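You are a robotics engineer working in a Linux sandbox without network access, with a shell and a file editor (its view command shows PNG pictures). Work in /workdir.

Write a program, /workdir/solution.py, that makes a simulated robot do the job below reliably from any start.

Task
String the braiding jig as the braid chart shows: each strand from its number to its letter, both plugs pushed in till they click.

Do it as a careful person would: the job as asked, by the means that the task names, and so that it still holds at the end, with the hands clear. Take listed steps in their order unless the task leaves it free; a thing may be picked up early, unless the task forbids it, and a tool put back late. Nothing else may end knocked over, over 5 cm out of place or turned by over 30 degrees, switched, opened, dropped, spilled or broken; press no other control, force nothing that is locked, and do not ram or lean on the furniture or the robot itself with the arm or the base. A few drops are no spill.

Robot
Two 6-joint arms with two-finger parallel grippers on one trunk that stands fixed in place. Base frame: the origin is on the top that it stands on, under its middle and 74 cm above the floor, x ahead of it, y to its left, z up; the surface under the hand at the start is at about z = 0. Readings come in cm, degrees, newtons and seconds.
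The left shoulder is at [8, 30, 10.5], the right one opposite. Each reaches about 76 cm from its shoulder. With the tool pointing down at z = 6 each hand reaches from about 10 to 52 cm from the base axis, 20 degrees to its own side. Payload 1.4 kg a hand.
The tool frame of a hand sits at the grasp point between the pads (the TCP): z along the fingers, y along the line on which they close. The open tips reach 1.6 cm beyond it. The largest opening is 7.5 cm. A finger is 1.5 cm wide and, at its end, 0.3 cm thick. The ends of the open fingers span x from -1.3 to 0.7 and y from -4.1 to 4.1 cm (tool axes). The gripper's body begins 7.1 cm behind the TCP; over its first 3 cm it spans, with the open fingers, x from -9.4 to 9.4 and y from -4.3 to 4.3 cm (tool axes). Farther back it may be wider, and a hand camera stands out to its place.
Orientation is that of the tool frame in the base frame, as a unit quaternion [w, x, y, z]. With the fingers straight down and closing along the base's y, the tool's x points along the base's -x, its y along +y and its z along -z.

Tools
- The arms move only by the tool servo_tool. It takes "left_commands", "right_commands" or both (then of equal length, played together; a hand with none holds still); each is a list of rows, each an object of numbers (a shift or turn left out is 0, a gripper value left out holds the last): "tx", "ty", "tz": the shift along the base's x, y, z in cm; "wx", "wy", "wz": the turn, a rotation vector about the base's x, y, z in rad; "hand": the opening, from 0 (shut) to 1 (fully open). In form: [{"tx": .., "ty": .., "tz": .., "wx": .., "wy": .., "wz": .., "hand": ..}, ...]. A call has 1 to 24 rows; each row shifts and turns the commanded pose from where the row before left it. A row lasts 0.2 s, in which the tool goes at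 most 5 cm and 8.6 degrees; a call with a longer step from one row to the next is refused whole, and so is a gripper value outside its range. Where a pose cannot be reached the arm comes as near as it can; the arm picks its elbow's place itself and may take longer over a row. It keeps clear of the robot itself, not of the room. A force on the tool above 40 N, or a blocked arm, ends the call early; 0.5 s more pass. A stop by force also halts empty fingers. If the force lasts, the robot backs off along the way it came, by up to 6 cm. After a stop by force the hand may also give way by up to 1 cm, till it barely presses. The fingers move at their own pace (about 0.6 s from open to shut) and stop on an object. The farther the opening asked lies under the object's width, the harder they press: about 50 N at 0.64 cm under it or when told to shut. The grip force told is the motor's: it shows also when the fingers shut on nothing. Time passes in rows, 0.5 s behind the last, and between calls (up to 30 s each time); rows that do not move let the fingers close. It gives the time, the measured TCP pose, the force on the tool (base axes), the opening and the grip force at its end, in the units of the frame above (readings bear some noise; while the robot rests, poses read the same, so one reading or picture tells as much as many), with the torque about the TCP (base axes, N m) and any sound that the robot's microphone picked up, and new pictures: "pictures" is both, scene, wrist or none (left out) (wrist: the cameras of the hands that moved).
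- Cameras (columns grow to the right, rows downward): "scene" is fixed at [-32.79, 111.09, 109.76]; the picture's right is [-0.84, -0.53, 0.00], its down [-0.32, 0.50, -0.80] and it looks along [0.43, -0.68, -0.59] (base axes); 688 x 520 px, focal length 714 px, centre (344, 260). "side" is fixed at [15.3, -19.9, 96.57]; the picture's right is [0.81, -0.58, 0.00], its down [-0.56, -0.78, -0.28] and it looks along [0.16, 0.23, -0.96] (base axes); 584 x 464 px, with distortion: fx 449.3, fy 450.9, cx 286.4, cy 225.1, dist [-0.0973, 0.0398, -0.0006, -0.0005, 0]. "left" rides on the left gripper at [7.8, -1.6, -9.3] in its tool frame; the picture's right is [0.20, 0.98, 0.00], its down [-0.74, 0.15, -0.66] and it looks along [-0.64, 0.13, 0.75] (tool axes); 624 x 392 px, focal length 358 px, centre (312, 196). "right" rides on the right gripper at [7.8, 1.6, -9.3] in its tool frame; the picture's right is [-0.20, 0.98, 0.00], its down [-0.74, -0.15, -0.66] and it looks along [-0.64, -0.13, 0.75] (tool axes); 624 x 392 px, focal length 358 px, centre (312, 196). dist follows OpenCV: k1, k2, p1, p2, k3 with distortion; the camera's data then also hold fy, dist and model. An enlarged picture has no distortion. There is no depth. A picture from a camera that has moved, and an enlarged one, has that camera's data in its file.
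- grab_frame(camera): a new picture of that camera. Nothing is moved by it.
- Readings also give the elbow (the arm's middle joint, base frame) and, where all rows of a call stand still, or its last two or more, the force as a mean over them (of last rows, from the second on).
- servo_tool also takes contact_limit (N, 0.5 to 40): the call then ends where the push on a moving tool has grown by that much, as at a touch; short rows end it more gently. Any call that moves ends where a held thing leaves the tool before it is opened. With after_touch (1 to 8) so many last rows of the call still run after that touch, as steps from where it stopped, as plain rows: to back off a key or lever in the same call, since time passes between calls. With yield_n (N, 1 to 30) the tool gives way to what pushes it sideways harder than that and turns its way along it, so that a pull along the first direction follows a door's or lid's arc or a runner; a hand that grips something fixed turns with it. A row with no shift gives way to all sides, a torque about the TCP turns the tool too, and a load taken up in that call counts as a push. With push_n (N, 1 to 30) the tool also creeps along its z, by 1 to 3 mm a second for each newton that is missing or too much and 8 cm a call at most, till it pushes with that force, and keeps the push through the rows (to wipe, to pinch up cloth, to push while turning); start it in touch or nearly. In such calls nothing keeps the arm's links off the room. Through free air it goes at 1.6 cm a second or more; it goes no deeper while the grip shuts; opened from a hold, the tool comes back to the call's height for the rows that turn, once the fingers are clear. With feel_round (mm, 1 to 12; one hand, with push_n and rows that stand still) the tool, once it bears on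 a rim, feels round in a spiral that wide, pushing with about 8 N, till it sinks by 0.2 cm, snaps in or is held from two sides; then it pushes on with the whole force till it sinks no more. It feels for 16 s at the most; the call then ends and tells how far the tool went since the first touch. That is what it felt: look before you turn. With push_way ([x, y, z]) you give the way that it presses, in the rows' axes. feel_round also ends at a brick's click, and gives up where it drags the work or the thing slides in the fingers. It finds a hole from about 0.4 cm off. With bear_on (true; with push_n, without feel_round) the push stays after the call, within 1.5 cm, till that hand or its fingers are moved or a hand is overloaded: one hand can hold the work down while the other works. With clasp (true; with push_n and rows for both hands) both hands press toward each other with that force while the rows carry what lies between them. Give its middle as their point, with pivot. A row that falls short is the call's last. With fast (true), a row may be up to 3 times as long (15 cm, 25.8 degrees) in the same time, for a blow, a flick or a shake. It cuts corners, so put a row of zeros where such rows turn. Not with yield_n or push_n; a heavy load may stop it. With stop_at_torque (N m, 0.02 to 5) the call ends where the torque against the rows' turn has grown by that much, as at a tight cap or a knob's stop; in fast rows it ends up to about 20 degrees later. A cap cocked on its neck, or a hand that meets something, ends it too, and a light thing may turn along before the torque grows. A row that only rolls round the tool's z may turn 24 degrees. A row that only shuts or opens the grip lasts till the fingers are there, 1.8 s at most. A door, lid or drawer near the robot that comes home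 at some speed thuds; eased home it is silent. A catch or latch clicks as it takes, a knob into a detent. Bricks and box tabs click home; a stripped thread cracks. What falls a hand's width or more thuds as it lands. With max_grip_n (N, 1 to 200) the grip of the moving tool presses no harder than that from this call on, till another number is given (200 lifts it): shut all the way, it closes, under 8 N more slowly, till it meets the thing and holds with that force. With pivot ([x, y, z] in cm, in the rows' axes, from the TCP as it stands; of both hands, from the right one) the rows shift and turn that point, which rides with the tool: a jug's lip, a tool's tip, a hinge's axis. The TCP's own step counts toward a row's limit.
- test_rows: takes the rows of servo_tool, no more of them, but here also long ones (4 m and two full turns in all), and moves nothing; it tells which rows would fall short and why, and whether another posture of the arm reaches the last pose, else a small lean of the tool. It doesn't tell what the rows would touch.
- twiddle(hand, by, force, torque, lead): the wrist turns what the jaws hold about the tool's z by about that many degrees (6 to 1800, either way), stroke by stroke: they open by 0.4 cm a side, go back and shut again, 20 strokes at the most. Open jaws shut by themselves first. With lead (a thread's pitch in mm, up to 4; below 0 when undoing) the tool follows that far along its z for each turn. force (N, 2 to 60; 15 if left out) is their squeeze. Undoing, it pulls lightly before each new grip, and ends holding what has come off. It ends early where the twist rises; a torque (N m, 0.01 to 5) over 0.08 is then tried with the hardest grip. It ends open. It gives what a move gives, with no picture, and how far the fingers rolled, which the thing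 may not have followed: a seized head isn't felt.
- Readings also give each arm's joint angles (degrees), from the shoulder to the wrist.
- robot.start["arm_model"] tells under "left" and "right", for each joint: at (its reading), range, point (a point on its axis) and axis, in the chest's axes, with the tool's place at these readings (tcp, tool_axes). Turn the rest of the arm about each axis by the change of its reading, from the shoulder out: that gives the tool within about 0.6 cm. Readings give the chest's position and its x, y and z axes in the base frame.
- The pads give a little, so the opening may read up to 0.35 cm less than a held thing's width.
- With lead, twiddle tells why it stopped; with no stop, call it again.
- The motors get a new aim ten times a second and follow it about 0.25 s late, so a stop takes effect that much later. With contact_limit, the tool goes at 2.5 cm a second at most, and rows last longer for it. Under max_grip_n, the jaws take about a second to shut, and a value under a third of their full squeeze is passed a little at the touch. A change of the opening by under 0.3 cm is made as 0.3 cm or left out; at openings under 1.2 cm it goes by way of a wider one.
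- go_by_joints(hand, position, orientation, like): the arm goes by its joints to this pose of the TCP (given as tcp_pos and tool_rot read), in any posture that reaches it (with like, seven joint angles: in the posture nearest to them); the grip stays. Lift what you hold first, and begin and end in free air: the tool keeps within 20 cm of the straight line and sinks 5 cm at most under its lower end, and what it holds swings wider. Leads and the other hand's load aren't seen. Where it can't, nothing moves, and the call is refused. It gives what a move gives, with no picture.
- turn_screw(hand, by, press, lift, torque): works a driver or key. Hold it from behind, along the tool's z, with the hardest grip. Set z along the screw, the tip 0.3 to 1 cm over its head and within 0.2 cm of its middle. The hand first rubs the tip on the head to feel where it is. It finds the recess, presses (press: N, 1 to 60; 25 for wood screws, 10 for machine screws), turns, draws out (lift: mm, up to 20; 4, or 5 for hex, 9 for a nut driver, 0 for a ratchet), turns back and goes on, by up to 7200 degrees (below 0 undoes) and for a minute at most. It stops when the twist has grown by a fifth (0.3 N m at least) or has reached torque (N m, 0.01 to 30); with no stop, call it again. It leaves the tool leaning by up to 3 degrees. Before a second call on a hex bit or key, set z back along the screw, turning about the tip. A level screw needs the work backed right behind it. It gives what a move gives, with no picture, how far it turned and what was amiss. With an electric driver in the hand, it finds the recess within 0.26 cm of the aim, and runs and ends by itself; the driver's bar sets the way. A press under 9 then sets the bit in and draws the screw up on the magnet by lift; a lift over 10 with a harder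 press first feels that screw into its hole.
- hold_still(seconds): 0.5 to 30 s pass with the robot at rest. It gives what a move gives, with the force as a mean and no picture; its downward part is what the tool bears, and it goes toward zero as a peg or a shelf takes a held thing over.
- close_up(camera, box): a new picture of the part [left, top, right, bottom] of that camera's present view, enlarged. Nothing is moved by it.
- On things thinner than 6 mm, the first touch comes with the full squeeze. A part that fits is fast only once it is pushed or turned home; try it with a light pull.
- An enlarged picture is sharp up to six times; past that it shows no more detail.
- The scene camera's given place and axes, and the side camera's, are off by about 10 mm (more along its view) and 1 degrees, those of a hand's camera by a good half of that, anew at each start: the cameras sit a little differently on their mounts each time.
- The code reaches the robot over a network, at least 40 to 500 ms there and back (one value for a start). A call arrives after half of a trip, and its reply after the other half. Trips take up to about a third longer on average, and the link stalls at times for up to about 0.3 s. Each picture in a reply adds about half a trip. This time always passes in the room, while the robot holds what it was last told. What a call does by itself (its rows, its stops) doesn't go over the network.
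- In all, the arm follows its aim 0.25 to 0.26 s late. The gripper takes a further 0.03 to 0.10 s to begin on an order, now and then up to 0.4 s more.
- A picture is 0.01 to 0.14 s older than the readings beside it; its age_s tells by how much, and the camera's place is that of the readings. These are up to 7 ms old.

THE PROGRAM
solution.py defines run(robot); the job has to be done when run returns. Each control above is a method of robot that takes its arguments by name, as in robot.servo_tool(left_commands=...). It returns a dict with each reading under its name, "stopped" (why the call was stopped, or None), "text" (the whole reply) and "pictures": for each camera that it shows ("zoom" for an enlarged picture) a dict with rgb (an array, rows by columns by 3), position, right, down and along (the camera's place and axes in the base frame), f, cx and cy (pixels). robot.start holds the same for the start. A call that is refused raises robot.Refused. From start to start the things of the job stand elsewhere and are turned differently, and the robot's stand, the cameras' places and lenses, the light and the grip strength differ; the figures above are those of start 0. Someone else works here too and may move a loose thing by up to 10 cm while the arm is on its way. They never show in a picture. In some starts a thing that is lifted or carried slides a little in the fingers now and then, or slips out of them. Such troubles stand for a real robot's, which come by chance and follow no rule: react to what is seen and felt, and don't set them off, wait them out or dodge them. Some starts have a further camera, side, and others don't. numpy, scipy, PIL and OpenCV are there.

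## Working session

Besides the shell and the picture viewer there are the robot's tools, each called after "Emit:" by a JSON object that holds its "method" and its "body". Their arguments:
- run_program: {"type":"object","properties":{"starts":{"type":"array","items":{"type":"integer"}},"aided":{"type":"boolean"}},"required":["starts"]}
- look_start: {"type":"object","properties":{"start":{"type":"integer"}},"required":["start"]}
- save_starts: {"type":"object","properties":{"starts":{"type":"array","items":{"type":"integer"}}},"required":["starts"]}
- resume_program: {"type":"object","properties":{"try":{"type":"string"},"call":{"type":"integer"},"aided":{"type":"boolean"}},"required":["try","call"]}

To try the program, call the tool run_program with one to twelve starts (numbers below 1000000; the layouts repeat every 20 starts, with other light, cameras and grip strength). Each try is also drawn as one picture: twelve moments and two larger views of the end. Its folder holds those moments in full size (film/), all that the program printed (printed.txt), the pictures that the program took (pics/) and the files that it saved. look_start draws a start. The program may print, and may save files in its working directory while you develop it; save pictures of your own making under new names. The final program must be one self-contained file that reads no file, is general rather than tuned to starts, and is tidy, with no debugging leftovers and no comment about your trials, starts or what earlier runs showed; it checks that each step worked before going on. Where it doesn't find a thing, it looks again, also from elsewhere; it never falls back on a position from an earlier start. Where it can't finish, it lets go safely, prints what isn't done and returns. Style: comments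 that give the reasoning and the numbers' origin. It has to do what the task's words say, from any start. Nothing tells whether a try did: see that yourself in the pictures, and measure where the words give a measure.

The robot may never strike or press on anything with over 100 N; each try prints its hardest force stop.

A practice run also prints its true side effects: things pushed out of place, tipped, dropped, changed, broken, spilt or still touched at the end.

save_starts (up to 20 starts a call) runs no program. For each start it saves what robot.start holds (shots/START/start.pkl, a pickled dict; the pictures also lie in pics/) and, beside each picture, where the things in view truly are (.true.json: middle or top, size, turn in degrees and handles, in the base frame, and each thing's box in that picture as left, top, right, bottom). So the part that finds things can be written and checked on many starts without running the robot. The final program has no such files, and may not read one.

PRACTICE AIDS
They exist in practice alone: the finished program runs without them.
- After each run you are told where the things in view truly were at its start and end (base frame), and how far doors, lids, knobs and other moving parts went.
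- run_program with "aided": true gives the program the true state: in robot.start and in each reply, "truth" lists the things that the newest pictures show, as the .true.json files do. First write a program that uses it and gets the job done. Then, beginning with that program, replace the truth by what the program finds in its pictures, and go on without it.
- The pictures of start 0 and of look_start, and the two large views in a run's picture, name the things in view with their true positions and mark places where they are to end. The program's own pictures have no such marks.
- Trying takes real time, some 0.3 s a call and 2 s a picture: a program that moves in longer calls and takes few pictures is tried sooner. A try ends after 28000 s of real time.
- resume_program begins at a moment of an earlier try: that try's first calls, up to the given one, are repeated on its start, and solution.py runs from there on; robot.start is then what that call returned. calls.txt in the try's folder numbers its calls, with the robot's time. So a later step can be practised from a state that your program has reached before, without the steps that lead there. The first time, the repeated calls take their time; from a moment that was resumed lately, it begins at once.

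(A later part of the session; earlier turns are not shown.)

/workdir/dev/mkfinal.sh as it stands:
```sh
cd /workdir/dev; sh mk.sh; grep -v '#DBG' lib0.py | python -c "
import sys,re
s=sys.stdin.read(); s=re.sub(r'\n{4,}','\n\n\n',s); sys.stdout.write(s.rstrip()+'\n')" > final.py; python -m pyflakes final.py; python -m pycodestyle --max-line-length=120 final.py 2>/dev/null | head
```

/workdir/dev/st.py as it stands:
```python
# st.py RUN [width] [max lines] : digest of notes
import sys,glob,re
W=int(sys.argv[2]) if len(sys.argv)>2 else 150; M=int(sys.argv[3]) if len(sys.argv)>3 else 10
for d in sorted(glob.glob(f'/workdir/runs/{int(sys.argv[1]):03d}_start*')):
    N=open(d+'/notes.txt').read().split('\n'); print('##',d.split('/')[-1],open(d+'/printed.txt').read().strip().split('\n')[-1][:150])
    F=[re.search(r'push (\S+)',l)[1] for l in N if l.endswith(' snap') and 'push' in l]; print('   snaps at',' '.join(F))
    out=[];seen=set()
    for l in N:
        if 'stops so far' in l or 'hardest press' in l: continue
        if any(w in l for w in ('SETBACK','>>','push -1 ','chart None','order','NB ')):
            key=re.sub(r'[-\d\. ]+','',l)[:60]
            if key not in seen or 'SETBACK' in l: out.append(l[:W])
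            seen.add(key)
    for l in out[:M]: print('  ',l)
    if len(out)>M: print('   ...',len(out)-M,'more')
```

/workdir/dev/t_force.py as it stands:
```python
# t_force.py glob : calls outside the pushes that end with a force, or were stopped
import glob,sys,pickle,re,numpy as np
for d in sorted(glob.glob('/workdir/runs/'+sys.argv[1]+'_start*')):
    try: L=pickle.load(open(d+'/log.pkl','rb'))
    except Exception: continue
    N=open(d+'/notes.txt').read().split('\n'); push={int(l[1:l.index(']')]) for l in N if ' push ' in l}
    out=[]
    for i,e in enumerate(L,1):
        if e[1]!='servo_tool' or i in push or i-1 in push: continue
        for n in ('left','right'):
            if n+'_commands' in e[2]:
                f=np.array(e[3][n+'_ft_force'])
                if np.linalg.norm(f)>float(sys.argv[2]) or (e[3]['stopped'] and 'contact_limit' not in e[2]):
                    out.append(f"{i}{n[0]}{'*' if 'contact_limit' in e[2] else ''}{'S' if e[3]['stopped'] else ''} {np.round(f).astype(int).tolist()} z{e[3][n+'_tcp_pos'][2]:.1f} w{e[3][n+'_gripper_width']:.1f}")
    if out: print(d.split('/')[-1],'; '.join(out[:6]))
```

Emit:
{"method": "run_program", "body": {"starts": [83,77,103,97,95,92,91,88,79,80]}}

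```text
start 83: the program ran to its end; ended at 497 s after 276 calls; force stops 0; side effects: none; picture: runs/029_start83/film.png
truly, at the start (base frame, cm): orange strand middle [30.7, 28.1, 1.2]; orange cord plug middle [18.7, 31.5, 0.7], turned -110.0 degrees; orange cord plug middle [43.2, 26.2, 0.7], turned -94.0 degrees; green strand middle [30.0, -20.1, 0.4]; green cord plug middle [17.5, -18.4, 0.7], turned -95.0 degrees; green cord plug middle [42.6, -20.7, 0.7], turned -95.0 degrees; blue strand middle [39.2, 25.6, 0.4]; blue cord plug middle [27.1, 29.1, 0.6], turned -108.0 degrees; blue cord plug middle [51.0, 21.0, 0.6], turned -110.0 degrees; yellow strand middle [42.4, -18.2, 0.4]; yellow cord plug middle [30.4, -14.4, 0.7], turned -105.0 degrees; yellow cord plug middle [54.7, -20.9, 0.7], turned -105.0 degrees; round bead middle [37.5, 48.5, 0.9], turned -73.0 degrees; hex bead middle [30.5, 48.5, 0.8], turned -5.0 degrees; brass stopper middle [37.5, 55.5, 0.8], turned 90.0 degrees; hex bead middle [44.5, 55.5, 0.8], turned -39.0 degrees
truly, at the end (base frame, cm): orange strand middle [41.1, 4.9, 2.4]; orange cord plug middle [43.6, 15.3, 3.2], turned 28.0 degrees; orange cord plug middle [35.5, -4.4, 3.3], turned -179.0 degrees; green strand middle [43.6, 6.0, 2.6]; green cord plug middle [43.5, -4.3, 3.3], turned 0.0 degrees; green cord plug middle [39.5, 15.4, 3.3], turned 1.0 degrees; blue strand middle [35.5, 5.0, 2.3]; blue cord plug middle [35.5, 15.3, 3.3], turned -180.0 degrees; blue cord plug middle [31.5, -4.4, 3.3], turned 180.0 degrees; yellow strand middle [37.0, 6.2, 2.7]; yellow cord plug middle [39.5, -4.4, 3.3], turned 0.0 degrees; yellow cord plug middle [31.5, 15.3, 3.2], turned 0.0 degrees; hex bead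 middle [30.5, 48.5, 0.8], turned -5.0 degrees; round bead middle [37.5, 48.5, 0.9], turned -73.0 degrees; round bead middle [30.5, 55.5, 0.9], turned 29.0 degrees; brass stopper middle [37.5, 55.5, 0.8], turned 90.0 degrees
All eight plugs have clicked into the sockets that the chart shows.
seated 8 {'orange': 2, 'blue': 3, 'yellow': 2, 'green': 2}

start 77: the program ran to its end; ended at 536 s after 258 calls; force stops 0; side effects: none; picture: runs/029_start77/film.png
truly, at the start (base frame, cm): orange strand middle [29.7, 19.6, 0.5]; orange cord plug middle [17.1, 18.7, 0.6], turned -88.0 degrees; orange cord plug middle [42.3, 19.4, 0.7], turned -89.0 degrees; green strand middle [33.1, -29.5, 0.4]; green cord plug middle [20.6, -27.6, 0.7], turned -96.0 degrees; green cord plug middle [45.6, -30.3, 0.7], turned -96.0 degrees; blue strand middle [33.8, 20.5, 0.4]; blue cord plug middle [22.6, 26.2, 0.7], turned -119.0 degrees; blue cord plug middle [44.5, 13.8, 0.7], turned -119.0 degrees; yellow strand middle [35.6, -21.4, 0.4]; yellow cord plug middle [23.1, -21.2, 0.7], turned -88.0 degrees; yellow cord plug middle [48.2, -20.5, 0.7], turned -88.0 degrees; round bead middle [32.5, 43.5, 0.9], turned -73.0 degrees; hex bead middle [39.5, 50.5, 0.8], turned -39.0 degrees; brass stopper middle [32.5, 50.5, 0.8], turned 90.0 degrees; round bead middle [25.5, 50.5, 0.9], turned 29.0 degrees
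truly, at the end (base frame, cm): orange strand middle [36.0, -0.1, 2.3]; orange cord plug middle [38.5, 10.4, 3.3], turned -178.0 degrees; orange cord plug middle [30.5, -9.4, 3.3], turned 178.0 degrees; green strand middle [37.0, 1.2, 2.5]; green cord plug middle [38.5, -9.4, 3.3], turned 0.0 degrees; green cord plug middle [34.4, 10.4, 3.3], turned -2.0 degrees; blue strand middle [30.6, 0.0, 2.3]; blue cord plug middle [30.5, 10.4, 3.3], turned -180.0 degrees; blue cord plug middle [26.5, -9.4, 3.3], turned 180.0 degrees; yellow strand middle [31.9, 1.2, 2.5]; yellow cord plug middle [34.5, -9.3, 3.3], turned 1.0 degrees; yellow cord plug middle [26.5, 10.4, 3.2], turned 1.0 degrees; hex bead middle [25.5, 43.5, 0.8], turned -5.0 degrees; round bead middle [32.5, 43.5, 0.9], turned -73.0 degrees; round bead middle [25.5, 50.5, 0.9], turned 29.0 degrees; brass stopper middle [32.5, 50.5, 0.8], turned 90.0 degrees
All eight plugs have clicked into the sockets that the chart shows.
seated 8 {'orange': 2, 'blue': 2, 'yellow': 2, 'green': 2}

start 103: the program ran to its end; ended at 549 s after 299 calls; force stops 0; side effects: none; picture: runs/029_start103/film.png
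truly, at the start (base frame, cm): orange strand middle [30.7, 28.1, 1.2]; orange cord plug middle [18.7, 31.5, 0.7], turned -110.0 degrees; orange cord plug middle [43.2, 26.2, 0.7], turned -94.0 degrees; green strand middle [30.0, -20.1, 0.4]; green cord plug middle [17.5, -18.4, 0.7], turned -95.0 degrees; green cord plug middle [42.6, -20.7, 0.7], turned -95.0 degrees; blue strand middle [39.2, 25.6, 0.4]; blue cord plug middle [27.1, 29.1, 0.6], turned -108.0 degrees; blue cord plug middle [51.0, 21.0, 0.6], turned -110.0 degrees; yellow strand middle [42.4, -18.2, 0.4]; yellow cord plug middle [30.4, -14.4, 0.7], turned -105.0 degrees; yellow cord plug middle [54.7, -20.9, 0.7], turned -105.0 degrees; round bead middle [37.5, 48.5, 0.9], turned -73.0 degrees; hex bead middle [30.5, 48.5, 0.8], turned -5.0 degrees; braid chart middle [64.5, 5.3, 13.3], turned -90.0 degrees; bead leaflet middle [63.9, 66.5, 13.3], turned -90.0 degrees
truly, at the end (base frame, cm): orange strand middle [41.1, 4.9, 2.5]; orange cord plug middle [43.5, 15.4, 3.3], turned 9.0 degrees; orange cord plug middle [35.5, -4.4, 3.3], turned -177.0 degrees; green strand middle [43.6, 6.0, 2.6]; green cord plug middle [43.5, -4.4, 3.3], turned 0.0 degrees; green cord plug middle [39.5, 15.3, 3.2], turned 1.0 degrees; blue strand middle [35.6, 5.0, 2.4]; blue cord plug middle [35.5, 15.3, 3.3], turned -180.0 degrees; blue cord plug middle [31.5, -4.4, 3.3], turned 179.0 degrees; yellow strand middle [37.0, 6.3, 2.8]; yellow cord plug middle [39.5, -4.3, 3.3], turned -1.0 degrees; yellow cord plug middle [31.5, 15.3, 3.2], turned -1.0 degrees; hex bead middle [30.5, 48.5, 0.8], turned -5.0 degrees; round bead middle [37.5, 48.5, 0.9], turned -73.0 degrees; braid chart middle [64.5, 5.3, 13.3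], turned -90.0 degrees
All eight plugs have clicked into the sockets that the chart shows.
seated 8 {'orange': 2, 'blue': 3, 'yellow': 3, 'green': 2}

start 97: the program ran to its end; ended at 589 s after 266 calls; force stops 0; side effects: none; picture: runs/029_start97/film.png
truly, at the start (base frame, cm): orange strand middle [29.7, 19.6, 0.5]; orange cord plug middle [17.1, 18.7, 0.6], turned -88.0 degrees; orange cord plug middle [42.3, 19.4, 0.7], turned -89.0 degrees; green strand middle [33.1, -29.5, 0.4]; green cord plug middle [20.6, -27.6, 0.7], turned -96.0 degrees; green cord plug middle [45.6, -30.3, 0.7], turned -96.0 degrees; blue strand middle [33.8, 20.5, 0.4]; blue cord plug middle [22.6, 26.2, 0.7], turned -119.0 degrees; blue cord plug middle [44.5, 13.8, 0.7], turned -119.0 degrees; yellow strand middle [35.6, -21.4, 0.4]; yellow cord plug middle [23.1, -21.2, 0.7], turned -88.0 degrees; yellow cord plug middle [48.2, -20.5, 0.7], turned -88.0 degrees; round bead middle [32.5, 43.5, 0.9], turned -73.0 degrees; hex bead middle [25.5, 43.5, 0.8], turned -5.0 degrees; hex bead middle [39.5, 50.5, 0.8], turned -39.0 degrees; brass stopper middle [32.5, 50.5, 0.8], turned 90.0 degrees
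truly, at the end (base frame, cm): orange strand middle [35.9, -0.1, 2.3]; orange cord plug middle [38.5, 10.4, 3.3], turned -179.0 degrees; orange cord plug middle [30.5, -9.4, 3.3], turned 179.0 degrees; green strand middle [36.9, 1.3, 2.5]; green cord plug middle [38.5, -9.4, 3.3], turned 1.0 degrees; green cord plug middle [34.4, 10.4, 3.3], turned -3.0 degrees; blue strand middle [30.5, 0.0, 2.3]; blue cord plug middle [30.5, 10.4, 3.3], turned -179.0 degrees; blue cord plug middle [26.5, -9.4, 3.3], turned 180.0 degrees; yellow strand middle [31.9, 1.2, 2.6]; yellow cord plug middle [34.5, -9.4, 3.3], turned 0.0 degrees; yellow cord plug middle [26.5, 10.4, 3.3], turned 0.0 degrees; hex bead middle [25.5, 43.5, 0.8], turned -5.0 degrees; round bead middle [32.5, 43.5, 0.9], turned -73.0 degrees; round bead middle [25.5, 50.5, 0.9], turned 29.0 degrees; brass stopper middle [32.5, 50.5, 0.8], turned 90.0 degrees
All eight plugs have clicked into the sockets that the chart shows.
seated 8 {'orange': 2, 'blue': 2, 'yellow': 2, 'green': 2}

start 95: the program ran to its end; ended at 648 s after 356 calls; force stops 0; side effects: none; picture: runs/029_start95/film.png
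truly, at the start (base frame, cm): orange strand middle [23.8, 21.0, 0.6]; orange cord plug middle [12.4, 15.5, 0.7], turned 118.0 degrees; orange cord plug middle [34.4, 27.7, 0.7], turned 120.0 degrees; green strand middle [29.4, -22.3, 0.4]; green cord plug middle [17.2, -19.5, 0.7], turned -100.0 degrees; green cord plug middle [41.9, -24.0, 0.7], turned -100.0 degrees; blue strand middle [31.0, 25.9, 0.4]; blue cord plug middle [18.9, 29.4, 0.7], turned -108.0 degrees; blue cord plug middle [42.7, 21.4, 0.7], turned -109.0 degrees; yellow strand middle [33.2, -13.6, 0.4]; yellow cord plug middle [21.1, -9.9, 0.7], turned -104.0 degrees; yellow cord plug middle [45.5, -16.1, 0.7], turned -104.0 degrees; round bead middle [32.5, 48.5, 0.9], turned -73.0 degrees; hex bead middle [25.5, 48.5, 0.8], turned -5.0 degrees; hex bead middle [39.5, 55.5, 0.8], turned -39.0 degrees; braid chart middle [58.9, 5.5, 13.3], turned -90.0 degrees
truly, at the end (base frame, cm): orange strand middle [33.2, 6.1, 2.5]; orange cord plug middle [38.5, 15.3, 3.3], turned -2.0 degrees; orange cord plug middle [30.5, -4.4, 3.2], turned 0.0 degrees; green strand middle [38.4, 5.9, 2.4]; green cord plug middle [38.5, -4.4, 3.3], turned 0.0 degrees; green cord plug middle [34.5, 15.4, 3.3], turned 0.0 degrees; blue strand middle [30.8, 5.0, 3.0]; blue cord plug middle [30.6, 15.3, 3.2], turned 180.0 degrees; blue cord plug middle [26.5, -4.4, 3.3], turned -178.0 degrees; yellow strand middle [32.1, 6.3, 2.8]; yellow cord plug middle [34.5, -4.3, 3.3], turned -1.0 degrees; yellow cord plug middle [26.5, 15.4, 3.2], turned 0.0 degrees; hex bead middle [25.5, 48.5, 0.8], turned -5.0 degrees; round bead middle [32.5, 48.5, 0.9], turned -73.0 degrees; round bead middle [25.5, 55.5, 0.9], turned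 29.0 degrees; hex bead middle [39.5, 55.5, 0.8], turned -39.0 degrees
All eight plugs have clicked into the sockets that the chart shows.
seated 8 {'orange': 2, 'blue': 3, 'yellow': 3, 'green': 2}

start 92: the program ran to its end; ended at 734 s after 461 calls; force stops 0; side effects: none; picture: runs/029_start92/film.png
truly, at the start (base frame, cm): orange strand middle [28.2, 18.1, 0.4]; orange cord plug middle [15.7, 19.7, 0.7], turned -102.0 degrees; orange cord plug middle [40.8, 16.4, 0.7], turned -93.0 degrees; green strand middle [25.8, -27.1, 0.4]; green cord plug middle [14.2, -22.3, 0.7], turned -109.0 degrees; green cord plug middle [37.9, -30.7, 0.7], turned -109.0 degrees; blue strand middle [18.0, 15.8, 0.4]; blue cord plug middle [5.5, 14.8, 0.6], turned -87.0 degrees; blue cord plug middle [30.6, 15.2, 0.6], turned -92.0 degrees; yellow strand middle [19.6, -16.9, 0.4]; yellow cord plug middle [7.0, -16.2, 0.7], turned -91.0 degrees; yellow cord plug middle [32.2, -16.5, 0.7], turned -91.0 degrees; round bead middle [27.5, 43.5, 0.9], turned -73.0 degrees; hex bead middle [20.5, 43.5, 0.8], turned -5.0 degrees; brass stopper middle [27.5, 50.5, 0.8], turned 90.0 degrees; round bead middle [20.5, 50.5, 0.9], turned 29.0 degrees
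truly, at the end (base frame, cm): orange strand middle [30.9, -0.2, 2.5]; orange cord plug middle [33.5, 10.4, 3.3], turned 180.0 degrees; orange cord plug middle [25.5, -9.4, 3.3], turned -180.0 degrees; green strand middle [33.6, 0.9, 2.5]; green cord plug middle [33.5, -9.4, 3.3], turned -1.0 degrees; green cord plug middle [29.5, 10.3, 3.2], turned 1.0 degrees; blue strand middle [21.7, 1.1, 2.3]; blue cord plug middle [21.5, -9.4, 3.3], turned 0.0 degrees; blue cord plug middle [25.5, 10.4, 3.3], turned 0.0 degrees; yellow strand middle [26.9, 1.1, 2.5]; yellow cord plug middle [29.5, -9.4, 3.3], turned 1.0 degrees; yellow cord plug middle [21.5, 10.4, 3.3], turned 0.0 degrees; round bead middle [27.5, 43.5, 0.9], turned -73.0 degrees; hex bead middle [20.5, 43.5, 0.8], turned -5.0 degrees; brass stopper middle [27.5, 50.5, 0.8], turned 90.0 degrees; round bead middle [20.5, 50.5, 0.9], turned 29.0 degrees
All eight plugs have clicked into the sockets that the chart shows.
seated 8 {'blue': 2, 'yellow': 3, 'orange': 2, 'green': 3}

start 91: the program ran to its end; ended at 581 s after 278 calls; force stops 0; side effects: none; picture: runs/029_start91/film.png
truly, at the start (base frame, cm): orange strand middle [23.5, 19.0, 0.4]; orange cord plug middle [11.0, 17.3, 0.7], turned -85.0 degrees; orange cord plug middle [36.0, 19.6, 0.7], turned -85.0 degrees; green strand middle [20.3, -13.1, 0.4]; green cord plug middle [8.0, -10.3, 0.7], turned -100.0 degrees; green cord plug middle [32.8, -14.7, 0.7], turned -100.0 degrees; blue strand middle [31.9, 27.5, 0.4]; blue cord plug middle [19.4, 27.1, 0.7], turned -91.0 degrees; blue cord plug middle [44.5, 26.7, 0.7], turned -91.0 degrees; yellow strand middle [30.8, -19.5, 0.4]; yellow cord plug middle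 [18.3, -21.4, 0.7], turned -79.0 degrees; yellow cord plug middle [43.0, -16.6, 0.7], turned -79.0 degrees; round bead middle [32.5, 43.5, 0.9], turned -73.0 degrees; hex bead middle [39.5, 50.5, 0.8], turned -39.0 degrees; braid chart middle [58.8, 2.2, 13.3], turned -89.0 degrees; bead leaflet middle [58.9, 61.5, 13.3], turned -90.0 degrees
truly, at the end (base frame, cm): orange strand middle [33.6, 1.0, 2.5]; orange cord plug middle [30.5, -9.3, 3.3], turned 1.0 degrees; orange cord plug middle [38.5, 10.3, 3.3], turned 0.0 degrees; green strand middle [38.5, 1.0, 2.8]; green cord plug middle [38.5, -9.3, 3.3], turned -1.0 degrees; green cord plug middle [34.5, 10.4, 3.3], turned 0.0 degrees; blue strand middle [30.5, 0.0, 2.3]; blue cord plug middle [30.5, 10.3, 3.3], turned -180.0 degrees; blue cord plug middle [26.5, -9.4, 3.3], turned 179.0 degrees; yellow strand middle [32.0, 1.2, 2.4]; yellow cord plug middle [34.5, -9.4, 3.3], turned -1.0 degrees; yellow cord plug middle [26.5, 10.4, 3.3], turned 1.0 degrees; hex bead middle [25.5, 43.5, 0.8], turned -5.0 degrees; round bead middle [25.5, 50.5, 0.9], turned 29.0 degrees; brass stopper middle [32.5, 50.5, 0.8], turned 90.0 degrees; hex bead middle [39.5, 50.5, 0.8], turned -39.0 degrees
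All eight plugs have clicked into the sockets that the chart shows.
seated 8 {'blue': 2, 'yellow': 2, 'orange': 2, 'green': 2}

start 88: the program ran to its end; ended at 676 s after 365 calls; force stops 0; side effects: none; picture: runs/029_start88/film.png
truly, at the start (base frame, cm): orange strand middle [27.9, 13.3, 0.4]; orange cord plug middle [15.5, 15.2, 0.7], turned -101.0 degrees; orange cord plug middle [40.2, 10.4, 0.7], turned -101.0 degrees; green strand middle [28.0, -26.4, 0.4]; green cord plug middle [15.6, -24.6, 0.7], turned -94.0 degrees; green cord plug middle [40.6, -27.2, 0.7], turned -95.0 degrees; blue strand middle [34.0, 23.5, 0.4]; blue cord plug middle [21.5, 24.0, 0.7], turned -95.0 degrees; blue cord plug middle [46.5, 21.9, 0.7], turned -95.0 degrees; yellow strand middle [26.9, -27.1, 0.5]; yellow cord plug middle [14.5, -29.6, 0.6], turned -77.0 degrees; yellow cord plug middle [38.9, -23.4, 0.6], turned -75.0 degrees; round bead middle [37.5, 38.5, 0.9], turned -73.0 degrees; hex bead middle [30.5, 38.5, 0.8], turned -5.0 degrees; brass stopper middle [37.5, 45.5, 0.8], turned 90.0 degrees; hex bead middle [44.5, 45.5, 0.8], turned -39.0 degrees
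truly, at the end (base frame, cm): orange strand middle [39.1, -4.4, 4.2]; orange cord plug middle [43.6, 5.3, 3.3], turned -177.0 degrees; orange cord plug middle [35.5, -14.4, 3.3], turned -179.0 degrees; green strand middle [43.6, -3.9, 3.3]; green cord plug middle [43.5, -14.4, 3.3], turned 0.0 degrees; green cord plug middle [39.5, 5.4, 3.3], turned 1.0 degrees; blue strand middle [33.4, -4.4, 4.3]; blue cord plug middle [35.6, 5.3, 3.2], turned -178.0 degrees; blue cord plug middle [31.5, -14.4, 3.3], turned -178.0 degrees; yellow strand middle [37.1, -3.7, 3.0]; yellow cord plug middle [39.5, -14.4, 3.3], turned 0.0 degrees; yellow cord plug middle [31.5, 5.4, 3.3], turned 0.0 degrees; hex bead middle [30.5, 38.5, 0.8], turned -5.0 degrees; round bead middle [37.5, 38.5, 0.9], turned -73.0 degrees; round bead middle [30.5, 45.5, 0.9], turned 29.0 degrees; brass stopper middle [37.5, 45.5, 0.8], turned 90.0 degrees
All eight plugs have clicked into the sockets that the chart shows.
seated 8 {'blue': 3, 'yellow': 3, 'orange': 3, 'green': 2}

start 79: the program ran to its end; ended at 567 s after 298 calls; force stops 0; side effects: none; picture: runs/029_start79/film.png
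truly, at the start (base frame, cm): orange strand middle [33.1, 12.1, 0.4]; orange cord plug middle [20.5, 11.7, 0.7], turned -91.0 degrees; orange cord plug middle [45.7, 11.3, 0.7], turned -91.0 degrees; green strand middle [34.9, -29.5, 0.4]; green cord plug middle [22.6, -26.9, 0.7], turned -99.0 degrees; green cord plug middle [47.4, -31.0, 0.7], turned -99.0 degrees; blue strand middle [29.4, 21.8, 0.4]; blue cord plug middle [18.0, 16.4, 0.7], turned -67.0 degrees; blue cord plug middle [41.1, 26.3, 0.7], turned -67.0 degrees; yellow strand middle [22.0, -22.9, 0.4]; yellow cord plug middle [10.8, -17.2, 0.7], turned -114.0 degrees; yellow cord plug middle [33.7, -27.5, 0.7], turned -114.0 degrees; round bead middle [32.5, 38.5, 0.9], turned -73.0 degrees; hex bead middle [39.5, 45.5, 0.8], turned -39.0 degrees; hex bead middle [25.5, 38.5, 0.8], turned -5.0 degrees; brass stopper middle [32.5, 45.5, 0.8], turned 90.0 degrees
truly, at the end (base frame, cm): orange strand middle [35.9, -5.1, 2.5]; orange cord plug middle [38.5, 5.3, 3.3], turned 179.0 degrees; orange cord plug middle [30.5, -14.4, 3.3], turned 179.0 degrees; green strand middle [38.6, -4.0, 2.5]; green cord plug middle [38.5, -14.4, 3.3], turned 0.0 degrees; green cord plug middle [34.5, 5.4, 3.2], turned 1.0 degrees; blue strand middle [30.6, -5.0, 2.3]; blue cord plug middle [30.5, 5.4, 3.3], turned -180.0 degrees; blue cord plug middle [26.5, -14.4, 3.3], turned 180.0 degrees; yellow strand middle [31.8, -3.9, 2.4]; yellow cord plug middle [34.5, -14.4, 3.3], turned 0.0 degrees; yellow cord plug middle [26.5, 5.4, 3.3], turned 0.0 degrees; hex bead middle [25.5, 38.5, 0.8], turned -5.0 degrees; round bead middle [32.5, 38.5, 0.9], turned -73.0 degrees; round bead middle [25.5, 45.5, 0.9],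 turned 29.0 degrees; brass stopper middle [32.5, 45.5, 0.8], turned 90.0 degrees
All eight plugs have clicked into the sockets that the chart shows.
seated 8 {'blue': 2, 'yellow': 3, 'orange': 2, 'green': 2}

start 80: the program ran to its end; ended at 586 s after 292 calls; force stops 0; side effects: none; picture: runs/029_start80/film.png
truly, at the start (base frame, cm): orange strand middle [46.5, 21.1, 0.4]; orange cord plug middle [34.6, 17.0, 0.7], turned -73.0 degrees; orange cord plug middle [58.7, 24.2, 0.7], turned -73.0 degrees; green strand middle [42.6, -19.8, 0.6]; green cord plug middle [31.0, -15.1, 0.6], turned 66.0 degrees; green cord plug middle [53.7, -25.8, 0.6], turned 63.0 degrees; blue strand middle [44.3, 27.8, 0.4]; blue cord plug middle [32.5, 23.4, 0.7], turned -72.0 degrees; blue cord plug middle [56.4, 31.2, 0.7], turned -72.0 degrees; yellow strand middle [26.6, -15.1, 0.4]; yellow cord plug middle [15.7, -8.9, 0.6], turned -117.0 degrees; yellow cord plug middle [38.2, -20.0, 0.6], turned -115.0 degrees; round bead middle [37.5, 43.5, 0.9], turned -73.0 degrees; hex bead middle [30.5, 43.5, 0.8], turned -5.0 degrees; brass stopper middle [37.5, 50.5, 0.8], turned 90.0 degrees; hex bead middle [44.5, 50.5, 0.8], turned -39.0 degrees
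truly, at the end (base frame, cm): orange strand middle [41.0, -0.2, 2.6]; orange cord plug middle [43.5, 10.4, 3.3], turned 179.0 degrees; orange cord plug middle [35.5, -9.4, 3.3], turned -180.0 degrees; green strand middle [39.4, 0.3, 2.8]; green cord plug middle [43.5, -9.4, 3.3], turned -180.0 degrees; green cord plug middle [39.5, 10.3, 3.2], turned 177.0 degrees; blue strand middle [35.6, 0.0, 2.3]; blue cord plug middle [35.6, 10.3, 3.3], turned -178.0 degrees; blue cord plug middle [31.5, -9.4, 3.3], turned 180.0 degrees; yellow strand middle [37.0, 1.2, 2.4]; yellow cord plug middle [39.5, -9.4, 3.3], turned 1.0 degrees; yellow cord plug middle [31.5, 10.4, 3.3], turned 0.0 degrees; hex bead middle [30.5, 43.5, 0.8], turned -5.0 degrees; round bead middle [37.5, 43.5, 0.9], turned -73.0 degrees; round bead middle [30.5, 50.5, 0.9], turned 29.0 degrees; brass stopper middle [37.5, 50.5, 0.8], turned 90.0 degrees
All eight plugs have clicked into the sockets that the chart shows.
seated 8 {'blue': 3, 'yellow': 2, 'orange': 2, 'green': 3}
```

```bash
cd /workdir/dev; python st.py 29 150 7 | grep -v "order\|snaps\|NB lay\|head pan"; python t_wall.py 029 3 | head -4; python t_force.py 029 9; sh mkfinal.sh 2>/dev/null; cp final.py ../solution.py; cd ..; python -c "import solution"; grep -n "DBG\|note(\|snap(\|open(\|pickle" solution.py; grep -n -i "start [0-9]\|run [0-9]\|trial\|layout" solution.py; md5sum solution.py; wc -l solution.py; awk 'length>120' solution.py
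```

```text
## 029_start103 seated 8 {'orange': 2, 'blue': 3, 'yellow': 3, 'green': 2}
## 029_start77 seated 8 {'orange': 2, 'blue': 2, 'yellow': 2, 'green': 2}
## 029_start79 seated 8 {'blue': 2, 'yellow': 3, 'orange': 2, 'green': 2}
## 029_start80 seated 8 {'blue': 3, 'yellow': 2, 'orange': 2, 'green': 3}
## 029_start83 seated 8 {'orange': 2, 'blue': 3, 'yellow': 2, 'green': 2}
## 029_start88 seated 8 {'blue': 3, 'yellow': 3, 'orange': 3, 'green': 2}
   [312]   push -1 [ 0.01  1.9  -0.22] [-0.2  -0.14 -0.42] [-1.1, -1.15, -0.34] None
## 029_start91 seated 8 {'blue': 2, 'yellow': 2, 'orange': 2, 'green': 2}
## 029_start92 seated 8 {'blue': 2, 'yellow': 3, 'orange': 2, 'green': 3}
## 029_start95 seated 8 {'orange': 2, 'blue': 3, 'yellow': 3, 'green': 2}
   [158]   push -1 [-0.54 -1.72 -0.33] [1.03 0.92 0.12] [-0.19, 1.4, -0.59] None
## 029_start97 seated 8 {'orange': 2, 'blue': 2, 'yellow': 2, 'green': 2}
## elbow-side
   1.9 029_start95 right 12 1.0 [ 26.8 -10.1  24.5]
   2.3 029_start92 right 11 1.0 [ 21.5 -16.3  24. ]
   2.8 029_start103 right 251 1.0 [ 21.2 -17.5  29.2]
91f4bdc3b863876c2d8772e01ffe69db  solution.py
1442 solution.py
```

Emit:
{"method": "run_program", "body": {"starts": [4200,4201,4202,4203,4204,4205,4206,4207,4208,4209]}}

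```text
start 4200: the program ran to its end; ended at 602 s after 292 calls; force stops 0; side effects: none; picture: runs/030_start4200/film.png
truly, at the start (base frame, cm): orange strand middle [46.5, 21.1, 0.4]; orange cord plug middle [34.6, 17.0, 0.7], turned -73.0 degrees; orange cord plug middle [58.7, 24.2, 0.7], turned -73.0 degrees; green strand middle [42.6, -19.8, 0.6]; green cord plug middle [31.0, -15.1, 0.6], turned 66.0 degrees; green cord plug middle [53.7, -25.8, 0.6], turned 63.0 degrees; blue strand middle [44.3, 27.8, 0.4]; blue cord plug middle [32.5, 23.4, 0.7], turned -72.0 degrees; blue cord plug middle [56.4, 31.2, 0.7], turned -72.0 degrees; yellow strand middle [26.6, -15.1, 0.4]; yellow cord plug middle [15.7, -8.9, 0.6], turned -117.0 degrees; yellow cord plug middle [38.2, -20.0, 0.6], turned -115.0 degrees; round bead middle [37.5, 43.5, 0.9], turned -73.0 degrees; hex bead middle [30.5, 43.5, 0.8], turned -5.0 degrees; brass stopper middle [37.5, 50.5, 0.8], turned 90.0 degrees; hex bead middle [44.5, 50.5, 0.8], turned -39.0 degrees
truly, at the end (base frame, cm): orange strand middle [41.0, -0.2, 2.7]; orange cord plug middle [43.5, 10.4, 3.3], turned 180.0 degrees; orange cord plug middle [35.5, -9.4, 3.3], turned -180.0 degrees; green strand middle [39.4, 0.2, 2.8]; green cord plug middle [43.5, -9.3, 3.3], turned -179.0 degrees; green cord plug middle [39.5, 10.3, 3.2], turned 176.0 degrees; blue strand middle [35.6, 0.1, 2.3]; blue cord plug middle [35.6, 10.3, 3.3], turned -179.0 degrees; blue cord plug middle [31.5, -9.4, 3.3], turned 180.0 degrees; yellow strand middle [37.0, 1.2, 2.4]; yellow cord plug middle [39.5, -9.4, 3.3], turned 0.0 degrees; yellow cord plug middle [31.5, 10.4, 3.3], turned 1.0 degrees;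 hex bead middle [30.5, 43.5, 0.8], turned -5.0 degrees; round bead middle [37.5, 43.5, 0.9], turned -73.0 degrees; round bead middle [30.5, 50.5, 0.9], turned 29.0 degrees; brass stopper middle [37.5, 50.5, 0.8], turned 90.0 degrees
All eight plugs have clicked into the sockets that the chart shows.

start 4201: the program ran to its end; ended at 499 s after 270 calls; force stops 0; side effects: none; picture: runs/030_start4201/film.png
truly, at the start (base frame, cm): orange strand middle [33.8, 15.3, 0.4]; orange cord plug middle [21.3, 13.8, 0.7], turned -85.0 degrees; orange cord plug middle [46.4, 15.8, 0.7], turned -85.0 degrees; green strand middle [37.3, -29.9, 0.4]; green cord plug middle [25.0, -32.5, 0.7], turned -74.0 degrees; green cord plug middle [49.5, -26.8, 0.7], turned -78.0 degrees; blue strand middle [29.8, 22.2, 0.4]; blue cord plug middle [17.3, 23.8, 0.7], turned -100.0 degrees; blue cord plug middle [42.1, 19.5, 0.7], turned -100.0 degrees; yellow strand middle [36.1, -30.4, 0.5]; yellow cord plug middle [25.5, -23.5, 0.7], turned -121.0 degrees; yellow cord plug middle [47.2, -36.3, 0.7], turned -121.0 degrees; round bead middle [37.5, 38.5, 0.9], turned -73.0 degrees; hex bead middle [30.5, 38.5, 0.8], turned -5.0 degrees; brass stopper middle [37.5, 45.5, 0.8], turned 90.0 degrees; hex bead middle [44.5, 45.5, 0.8], turned -39.0 degrees
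truly, at the end (base frame, cm): orange strand middle [40.8, -5.1, 2.4]; orange cord plug middle [43.5, 5.4, 3.3], turned 180.0 degrees; orange cord plug middle [35.5, -14.4, 3.3], turned 179.0 degrees; green strand middle [43.6, -4.0, 2.6]; green cord plug middle [43.5, -14.4, 3.3], turned 0.0 degrees; green cord plug middle [39.5, 5.4, 3.3], turned 0.0 degrees; blue strand middle [35.4, -4.9, 2.3]; blue cord plug middle [35.5, 5.4, 3.3], turned -179.0 degrees; blue cord plug middle [31.5, -14.4, 3.3], turned 180.0 degrees; yellow strand middle [37.0, -3.8, 2.4]; yellow cord plug middle [39.5, -14.3, 3.3], turned 1.0 degrees; yellow cord plug middle [31.5, 5.3, 3.2], turned 0.0 degrees; hex bead middle [30.5, 38.5, 0.8], turned -5.0 degrees; round bead middle [37.5, 38.5, 0.9], turned -73.0 degrees; round bead middle [30.5, 45.5, 0.9], turned 29.0 degrees; brass stopper middle [37.5, 45.5, 0.8], turned 90.0 degrees
All eight plugs have clicked into the sockets that the chart shows.

start 4202: the program ran to its end; ended at 607 s after 312 calls; force stops 0; side effects: none; picture: runs/030_start4202/film.png
truly, at the start (base frame, cm): orange strand middle [28.9, 27.2, 0.4]; orange cord plug middle [16.3, 26.1, 0.7], turned -87.0 degrees; orange cord plug middle [41.5, 27.3, 0.7], turned -87.0 degrees; green strand middle [24.1, -20.6, 0.4]; green cord plug middle [12.8, -15.2, 0.7], turned -113.0 degrees; green cord plug middle [35.9, -25.1, 0.7], turned -113.0 degrees; blue strand middle [25.5, 20.7, 0.4]; blue cord plug middle [13.1, 18.5, 0.7], turned -82.0 degrees; blue cord plug middle [38.1, 21.9, 0.7], turned -82.0 degrees; yellow strand middle [38.3, -18.0, 0.4]; yellow cord plug middle [26.5, -13.7, 0.7], turned -107.0 degrees; yellow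 cord plug middle [50.5, -21.2, 0.7], turned -107.0 degrees; round bead middle [37.5, 48.5, 0.9], turned -73.0 degrees; hex bead middle [30.5, 48.5, 0.8], turned -5.0 degrees; brass stopper middle [37.5, 55.5, 0.8], turned 90.0 degrees; hex bead middle [44.5, 55.5, 0.8], turned -39.0 degrees
truly, at the end (base frame, cm): orange strand middle [40.8, 4.8, 2.4]; orange cord plug middle [43.5, 15.3, 3.3], turned -180.0 degrees; orange cord plug middle [35.5, -4.4, 3.3], turned 179.0 degrees; green strand middle [43.6, 5.9, 2.5]; green cord plug middle [43.5, -4.4, 3.3], turned -1.0 degrees; green cord plug middle [39.5, 15.4, 3.3], turned 0.0 degrees; blue strand middle [35.5, 5.0, 2.3]; blue cord plug middle [35.5, 15.4, 3.2], turned -179.0 degrees; blue cord plug middle [31.5, -4.4, 3.3], turned 179.0 degrees; yellow strand middle [37.0, 6.2, 2.4]; yellow cord plug middle [39.5, -4.4, 3.3], turned 1.0 degrees; yellow cord plug middle [31.5, 15.4, 3.3], turned 1.0 degrees; hex bead middle [30.5, 48.5, 0.8], turned -5.0 degrees; round bead middle [37.5, 48.5, 0.9], turned -73.0 degrees; round bead middle [30.5, 55.5, 0.9], turned 29.0 degrees; brass stopper middle [37.5, 55.5, 0.8], turned 90.0 degrees
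All eight plugs have clicked into the sockets that the chart shows.

start 4203: the program ran to its end; ended at 490 s after 277 calls; force stops 0; side effects: none; picture: runs/030_start4203/film.png
truly, at the start (base frame, cm): orange strand middle [30.7, 28.1, 1.2]; orange cord plug middle [18.7, 31.5, 0.7], turned -110.0 degrees; orange cord plug middle [43.2, 26.2, 0.7], turned -94.0 degrees; green strand middle [30.0, -20.1, 0.4]; green cord plug middle [17.5, -18.4, 0.7], turned -95.0 degrees; green cord plug middle [42.6, -20.7, 0.7], turned -95.0 degrees; blue strand middle [39.2, 25.6, 0.4]; blue cord plug middle [27.1, 29.1, 0.6], turned -108.0 degrees; blue cord plug middle [51.0, 21.0, 0.6], turned -110.0 degrees; yellow strand middle [42.4, -18.2, 0.4]; yellow cord plug middle [30.4, -14.4, 0.7], turned -105.0 degrees; yellow cord plug middle [54.7, -20.9, 0.7], turned -105.0 degrees; round bead middle [37.5, 48.5, 0.9], turned -73.0 degrees; hex bead middle [30.5, 48.5, 0.8], turned -5.0 degrees; brass stopper middle [37.5, 55.5, 0.8], turned 90.0 degrees; hex bead middle [44.5, 55.5, 0.8], turned -39.0 degrees
truly, at the end (base frame, cm): orange strand middle [41.1, 4.9, 2.5]; orange cord plug middle [43.5, 15.4, 3.3], turned 9.0 degrees; orange cord plug middle [35.5, -4.4, 3.3], turned -177.0 degrees; green strand middle [43.6, 6.0, 2.6]; green cord plug middle [43.5, -4.4, 3.3], turned 0.0 degrees; green cord plug middle [39.5, 15.4, 3.2], turned 0.0 degrees; blue strand middle [35.6, 5.0, 2.4]; blue cord plug middle [35.5, 15.4, 3.3], turned -180.0 degrees; blue cord plug middle [31.5, -4.4, 3.3], turned 180.0 degrees; yellow strand middle [36.9, 6.3, 2.8]; yellow cord plug middle [39.5, -4.4, 3.3], turned 0.0 degrees; yellow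 cord plug middle [31.5, 15.4, 3.3], turned 0.0 degrees; hex bead middle [30.5, 48.5, 0.8], turned -5.0 degrees; round bead middle [37.5, 48.5, 0.9], turned -73.0 degrees; round bead middle [30.5, 55.5, 0.9], turned 29.0 degrees; brass stopper middle [37.5, 55.5, 0.8], turned 90.0 degrees
All eight plugs have clicked into the sockets that the chart shows.

start 4204: the program ran to its end; ended at 482 s after 248 calls; force stops 0; side effects: none; picture: runs/030_start4204/film.png
truly, at the start (base frame, cm): orange strand middle [33.1, 17.5, 0.4]; orange cord plug middle [20.8, 20.2, 0.7], turned -105.0 degrees; orange cord plug middle [45.2, 13.9, 0.6], turned -105.0 degrees; green strand middle [39.6, -27.8, 0.4]; green cord plug middle [27.1, -29.0, 0.7], turned -82.0 degrees; green cord plug middle [52.0, -25.4, 0.7], turned -82.0 degrees; blue strand middle [28.7, 21.5, 0.4]; blue cord plug middle [17.7, 15.5, 0.7], turned -64.0 degrees; blue cord plug middle [40.3, 26.5, 0.7], turned -64.0 degrees; yellow strand middle [31.7, -20.6, 0.4]; yellow cord plug middle [19.2, -19.5, 0.7], turned -92.0 degrees; yellow cord plug middle [44.3, -20.5, 0.7], turned -92.0 degrees; round bead middle [32.5, 43.5, 0.9], turned -73.0 degrees; hex bead middle [39.5, 50.5, 0.8], turned -39.0 degrees; braid chart middle [58.6, 3.6, 13.3], turned -90.0 degrees; bead leaflet middle [58.9, 61.5, 13.3], turned -90.0 degrees
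truly, at the end (base frame, cm): orange strand middle [35.8, -0.2, 2.3]; orange cord plug middle [38.5, 10.3, 3.3], turned 180.0 degrees; orange cord plug middle [30.5, -9.4, 3.3], turned 179.0 degrees; green strand middle [38.6, 1.0, 2.6]; green cord plug middle [38.5, -9.3, 3.3], turned 0.0 degrees; green cord plug middle [34.5, 10.3, 3.2], turned -1.0 degrees; blue strand middle [30.6, 0.0, 2.3]; blue cord plug middle [30.5, 10.4, 3.3], turned 179.0 degrees; blue cord plug middle [26.5, -9.4, 3.3], turned 179.0 degrees; yellow strand middle [31.8, 1.2, 2.6]; yellow cord plug middle [34.5, -9.4, 3.3], turned 0.0 degrees; yellow cord plug middle [26.5, 10.4, 3.3], turned 0.0 degrees; round bead middle [32.5, 43.5, 0.9], turned -73.0 degrees; braid chart middle [58.6, 3.6, 13.3], turned -90.0 degrees; bead leaflet middle [58.9, 61.5, 13.3], turned -90.0 degrees
All eight plugs have clicked into the sockets that the chart shows.

start 4205: the program ran to its end; ended at 523 s after 243 calls; force stops 0; side effects: none; picture: runs/030_start4205/film.png
truly, at the start (base frame, cm): orange strand middle [28.4, 22.8, 0.4]; orange cord plug middle [16.1, 19.9, 0.7], turned -79.0 degrees; orange cord plug middle [40.8, 24.5, 0.7], turned -79.0 degrees; green strand middle [24.8, -17.6, 0.4]; green cord plug middle [14.2, -10.8, 0.6], turned -120.0 degrees; green cord plug middle [36.0, -23.4, 0.6], turned -120.0 degrees; blue strand middle [39.1, 34.2, 0.4]; blue cord plug middle [26.6, 35.7, 0.7], turned -99.0 degrees; blue cord plug middle [51.4, 31.7, 0.7], turned -99.0 degrees; yellow strand middle [36.8, -17.0, 0.4]; yellow cord plug middle [25.5, -22.6, 0.7], turned -61.0 degrees; yellow cord plug middle [47.6, -10.5, 0.6], turned -61.0 degrees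; round bead middle [37.5, 48.5, 0.9], turned -73.0 degrees; hex bead middle [30.5, 48.5, 0.8], turned -5.0 degrees; brass stopper middle [37.5, 55.5, 0.8], turned 90.0 degrees; hex bead middle [44.5, 55.5, 0.8], turned -39.0 degrees
truly, at the end (base frame, cm): orange strand middle [40.9, 4.9, 2.5]; orange cord plug middle [43.5, 15.4, 3.3], turned 180.0 degrees; orange cord plug middle [35.5, -4.4, 3.3], turned 179.0 degrees; green strand middle [43.6, 5.9, 2.6]; green cord plug middle [43.5, -4.4, 3.3], turned 0.0 degrees; green cord plug middle [39.5, 15.4, 3.2], turned 1.0 degrees; blue strand middle [35.5, 5.0, 2.3]; blue cord plug middle [35.5, 15.4, 3.3], turned -179.0 degrees; blue cord plug middle [31.5, -4.4, 3.3], turned 179.0 degrees; yellow strand middle [36.9, 6.1, 2.5]; yellow cord plug middle [39.5, -4.4, 3.3], turned -1.0 degrees; yellow cord plug middle [31.5, 15.4, 3.2], turned 1.0 degrees; hex bead middle [30.5, 48.5, 0.8], turned -5.0 degrees; round bead middle [37.5, 48.5, 0.9], turned -73.0 degrees; round bead middle [30.5, 55.5, 0.9], turned 29.0 degrees; brass stopper middle [37.5, 55.5, 0.8], turned 90.0 degrees
All eight plugs have clicked into the sockets that the chart shows.

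start 4206: the program ran to its end; ended at 478 s after 266 calls; force stops 0; side effects: none; picture: runs/030_start4206/film.png
truly, at the start (base frame, cm): orange strand middle [31.0, 24.6, 0.4]; orange cord plug middle [18.5, 26.1, 0.7], turned -99.0 degrees; orange cord plug middle [43.3, 22.1, 0.7], turned -99.0 degrees; green strand middle [24.9, -19.6, 0.4]; green cord plug middle [13.0, -15.8, 0.7], turned -105.0 degrees; green cord plug middle [37.2, -22.4, 0.7], turned -105.0 degrees; blue strand middle [27.1, 33.3, 0.4]; blue cord plug middle [15.1, 37.1, 0.7], turned -110.0 degrees; blue cord plug middle [38.7, 28.4, 0.7], turned -110.0 degrees; yellow strand middle [37.0, -12.7, 0.4]; yellow cord plug middle [24.7, -10.4, 0.7], turned -98.0 degrees; yellow cord plug middle [49.6, -13.9, 0.7], turned -98.0 degrees; round bead middle [37.5, 48.5, 0.9], turned -73.0 degrees; hex bead middle [30.5, 48.5, 0.8], turned -5.0 degrees; brass stopper middle [37.5, 55.5, 0.8], turned 90.0 degrees; hex bead middle [44.5, 55.5, 0.8], turned -39.0 degrees
truly, at the end (base frame, cm): orange strand middle [40.9, 4.8, 2.5]; orange cord plug middle [43.5, 15.3, 3.3], turned -180.0 degrees; orange cord plug middle [35.5, -4.4, 3.3], turned 178.0 degrees; green strand middle [43.6, 6.0, 2.5]; green cord plug middle [43.5, -4.4, 3.3], turned -1.0 degrees; green cord plug middle [39.5, 15.4, 3.2], turned 0.0 degrees; blue strand middle [35.7, 5.0, 2.4]; blue cord plug middle [35.5, 15.4, 3.3], turned -180.0 degrees; blue cord plug middle [31.5, -4.4, 3.3], turned -180.0 degrees; yellow strand middle [37.0, 6.1, 2.5]; yellow cord plug middle [39.5, -4.4, 3.3], turned 0.0 degrees; yellow cord plug middle [31.5, 15.4, 3.2], turned 0.0 degrees; hex bead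 middle [30.5, 48.5, 0.8], turned -5.0 degrees; round bead middle [37.5, 48.5, 0.9], turned -73.0 degrees; round bead middle [30.5, 55.5, 0.9], turned 29.0 degrees; brass stopper middle [37.5, 55.5, 0.8], turned 90.0 degrees
All eight plugs have clicked into the sockets that the chart shows.

start 4207: the program ran to its end; ended at 468 s after 244 calls; force stops 0; side effects: none; picture: runs/030_start4207/film.png
truly, at the start (base frame, cm): orange strand middle [27.2, 12.5, 0.4]; orange cord plug middle [14.7, 13.2, 0.7], turned -96.0 degrees; orange cord plug middle [39.7, 10.7, 0.7], turned -96.0 degrees; green strand middle [35.2, -33.3, 0.4]; green cord plug middle [23.0, -30.3, 0.7], turned -101.0 degrees; green cord plug middle [47.6, -35.3, 0.7], turned -101.0 degrees; blue strand middle [36.7, 17.1, 0.4]; blue cord plug middle [24.1, 16.0, 0.7], turned -88.0 degrees; blue cord plug middle [49.2, 17.1, 0.7], turned -88.0 degrees; yellow strand middle [28.8, -20.2, 0.4]; yellow cord plug middle [16.2, -20.0, 0.7], turned -88.0 degrees; yellow cord plug middle [41.3, -19.2, 0.7], turned -88.0 degrees; round bead middle [37.5, 38.5, 0.9], turned -73.0 degrees; hex bead middle [30.5, 38.5, 0.8], turned -5.0 degrees; brass stopper middle [37.5, 45.5, 0.8], turned 90.0 degrees; hex bead middle [44.5, 45.5, 0.8], turned -39.0 degrees
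truly, at the end (base frame, cm): orange strand middle [40.9, -5.1, 2.4]; orange cord plug middle [43.5, 5.4, 3.3], turned 180.0 degrees; orange cord plug middle [35.5, -14.3, 3.2], turned -180.0 degrees; green strand middle [43.6, -4.0, 2.6]; green cord plug middle [43.5, -14.3, 3.3], turned -1.0 degrees; green cord plug middle [39.5, 5.4, 3.3], turned 1.0 degrees; blue strand middle [35.6, -5.0, 2.2]; blue cord plug middle [35.5, 5.4, 3.3], turned 180.0 degrees; blue cord plug middle [31.5, -14.3, 3.2], turned 179.0 degrees; yellow strand middle [36.9, -3.8, 2.5]; yellow cord plug middle [39.5, -14.3, 3.3], turned 0.0 degrees; yellow cord plug middle [31.5, 5.4, 3.3], turned 1.0 degrees; hex bead middle [30.5, 38.5, 0.8], turned -5.0 degrees; round bead middle [37.5, 38.5, 0.9], turned -73.0 degrees; round bead middle [30.5, 45.5, 0.9], turned 29.0 degrees; brass stopper middle [37.5, 45.5, 0.8], turned 90.0 degrees
All eight plugs have clicked into the sockets that the chart shows.

start 4208: the program ran to its end; ended at 809 s after 406 calls; force stops 0; side effects: none; picture: runs/030_start4208/film.png
truly, at the start (base frame, cm): orange strand middle [27.9, 13.3, 0.4]; orange cord plug middle [15.5, 15.2, 0.7], turned -101.0 degrees; orange cord plug middle [40.2, 10.4, 0.7], turned -101.0 degrees; green strand middle [28.0, -26.4, 0.4]; green cord plug middle [15.6, -24.6, 0.7], turned -94.0 degrees; green cord plug middle [40.6, -27.2, 0.7], turned -95.0 degrees; blue strand middle [34.0, 23.5, 0.4]; blue cord plug middle [21.5, 24.0, 0.7], turned -95.0 degrees; blue cord plug middle [46.5, 21.9, 0.7], turned -95.0 degrees; yellow strand middle [26.9, -27.1, 0.5]; yellow cord plug middle [14.5, -29.6, 0.6], turned -77.0 degrees; yellow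 cord plug middle [38.9, -23.4, 0.6], turned -75.0 degrees; round bead middle [37.5, 38.5, 0.9], turned -73.0 degrees; hex bead middle [30.5, 38.5, 0.8], turned -5.0 degrees; brass stopper middle [37.5, 45.5, 0.8], turned 90.0 degrees; hex bead middle [44.5, 45.5, 0.8], turned -39.0 degrees
truly, at the end (base frame, cm): orange strand middle [40.9, -5.2, 2.5]; orange cord plug middle [43.5, 5.3, 3.3], turned 180.0 degrees; orange cord plug middle [35.5, -14.4, 3.3], turned 180.0 degrees; green strand middle [43.6, -4.0, 2.5]; green cord plug middle [43.5, -14.4, 3.3], turned -1.0 degrees; green cord plug middle [39.5, 5.3, 3.2], turned 0.0 degrees; blue strand middle [35.6, -5.0, 2.4]; blue cord plug middle [35.6, 5.3, 3.3], turned -178.0 degrees; blue cord plug middle [31.5, -14.4, 3.3], turned 180.0 degrees; yellow strand middle [36.9, -3.8, 2.5]; yellow cord plug middle [39.5, -14.4, 3.3], turned 0.0 degrees; yellow cord plug middle [31.5, 5.4, 3.3], turned 1.0 degrees; hex bead middle [30.5, 38.5, 0.8], turned -5.0 degrees; round bead middle [37.5, 38.5, 0.9], turned -73.0 degrees; round bead middle [30.5, 45.5, 0.9], turned 29.0 degrees; brass stopper middle [37.5, 45.5, 0.8], turned 90.0 degrees
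All eight plugs have clicked into the sockets that the chart shows.

start 4209: the program ran to its end; ended at 504 s after 258 calls; force stops 0; side effects: none; picture: runs/030_start4209/film.png
truly, at the start (base frame, cm): orange strand middle [28.2, 15.0, 0.4]; orange cord plug middle [15.8, 13.1, 0.7], turned -84.0 degrees; orange cord plug middle [40.8, 15.7, 0.7], turned -84.0 degrees; green strand middle [42.3, -30.6, 0.4]; green cord plug middle [29.7, -31.0, 0.7], turned -86.0 degrees; green cord plug middle [54.8, -29.1, 0.7], turned -86.0 degrees; blue strand middle [29.2, 22.8, 0.4]; blue cord plug middle [17.9, 17.4, 0.7], turned -67.0 degrees; blue cord plug middle [41.0, 27.2, 0.7], turned -67.0 degrees; yellow strand middle [29.9, -25.8, 0.4]; yellow cord plug middle [17.3, -24.9, 0.7], turned -92.0 degrees; yellow cord plug middle [42.5, -25.5, 0.7], turned -92.0 degrees; round bead middle [37.5, 38.5, 0.9], turned -73.0 degrees; brass stopper middle [37.5, 45.5, 0.8], turned 90.0 degrees; hex bead middle [44.5, 45.5, 0.8], turned -39.0 degrees; round bead middle [30.5, 45.5, 0.9], turned 29.0 degrees
truly, at the end (base frame, cm): orange strand middle [40.8, -5.1, 2.4]; orange cord plug middle [43.5, 5.4, 3.3], turned -180.0 degrees; orange cord plug middle [35.5, -14.4, 3.3], turned 179.0 degrees; green strand middle [43.6, -4.0, 2.5]; green cord plug middle [43.5, -14.3, 3.3], turned -1.0 degrees; green cord plug middle [39.5, 5.4, 3.3], turned 1.0 degrees; blue strand middle [35.5, -5.0, 2.3]; blue cord plug middle [35.5, 5.4, 3.3], turned -180.0 degrees; blue cord plug middle [31.5, -14.4, 3.3], turned 180.0 degrees; yellow strand middle [36.9, -3.9, 2.4]; yellow cord plug middle [39.5, -14.4, 3.3], turned 0.0 degrees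; yellow cord plug middle [31.5, 5.4, 3.2], turned 1.0 degrees; round bead middle [37.5, 38.5, 0.9], turned -73.0 degrees; round bead middle [30.5, 45.5, 0.9], turned 29.0 degrees; brass stopper middle [37.5, 45.5, 0.8], turned 90.0 degrees; hex bead middle [44.5, 45.5, 0.8], turned -39.0 degrees
All eight plugs have clicked into the sockets that the chart shows.
```

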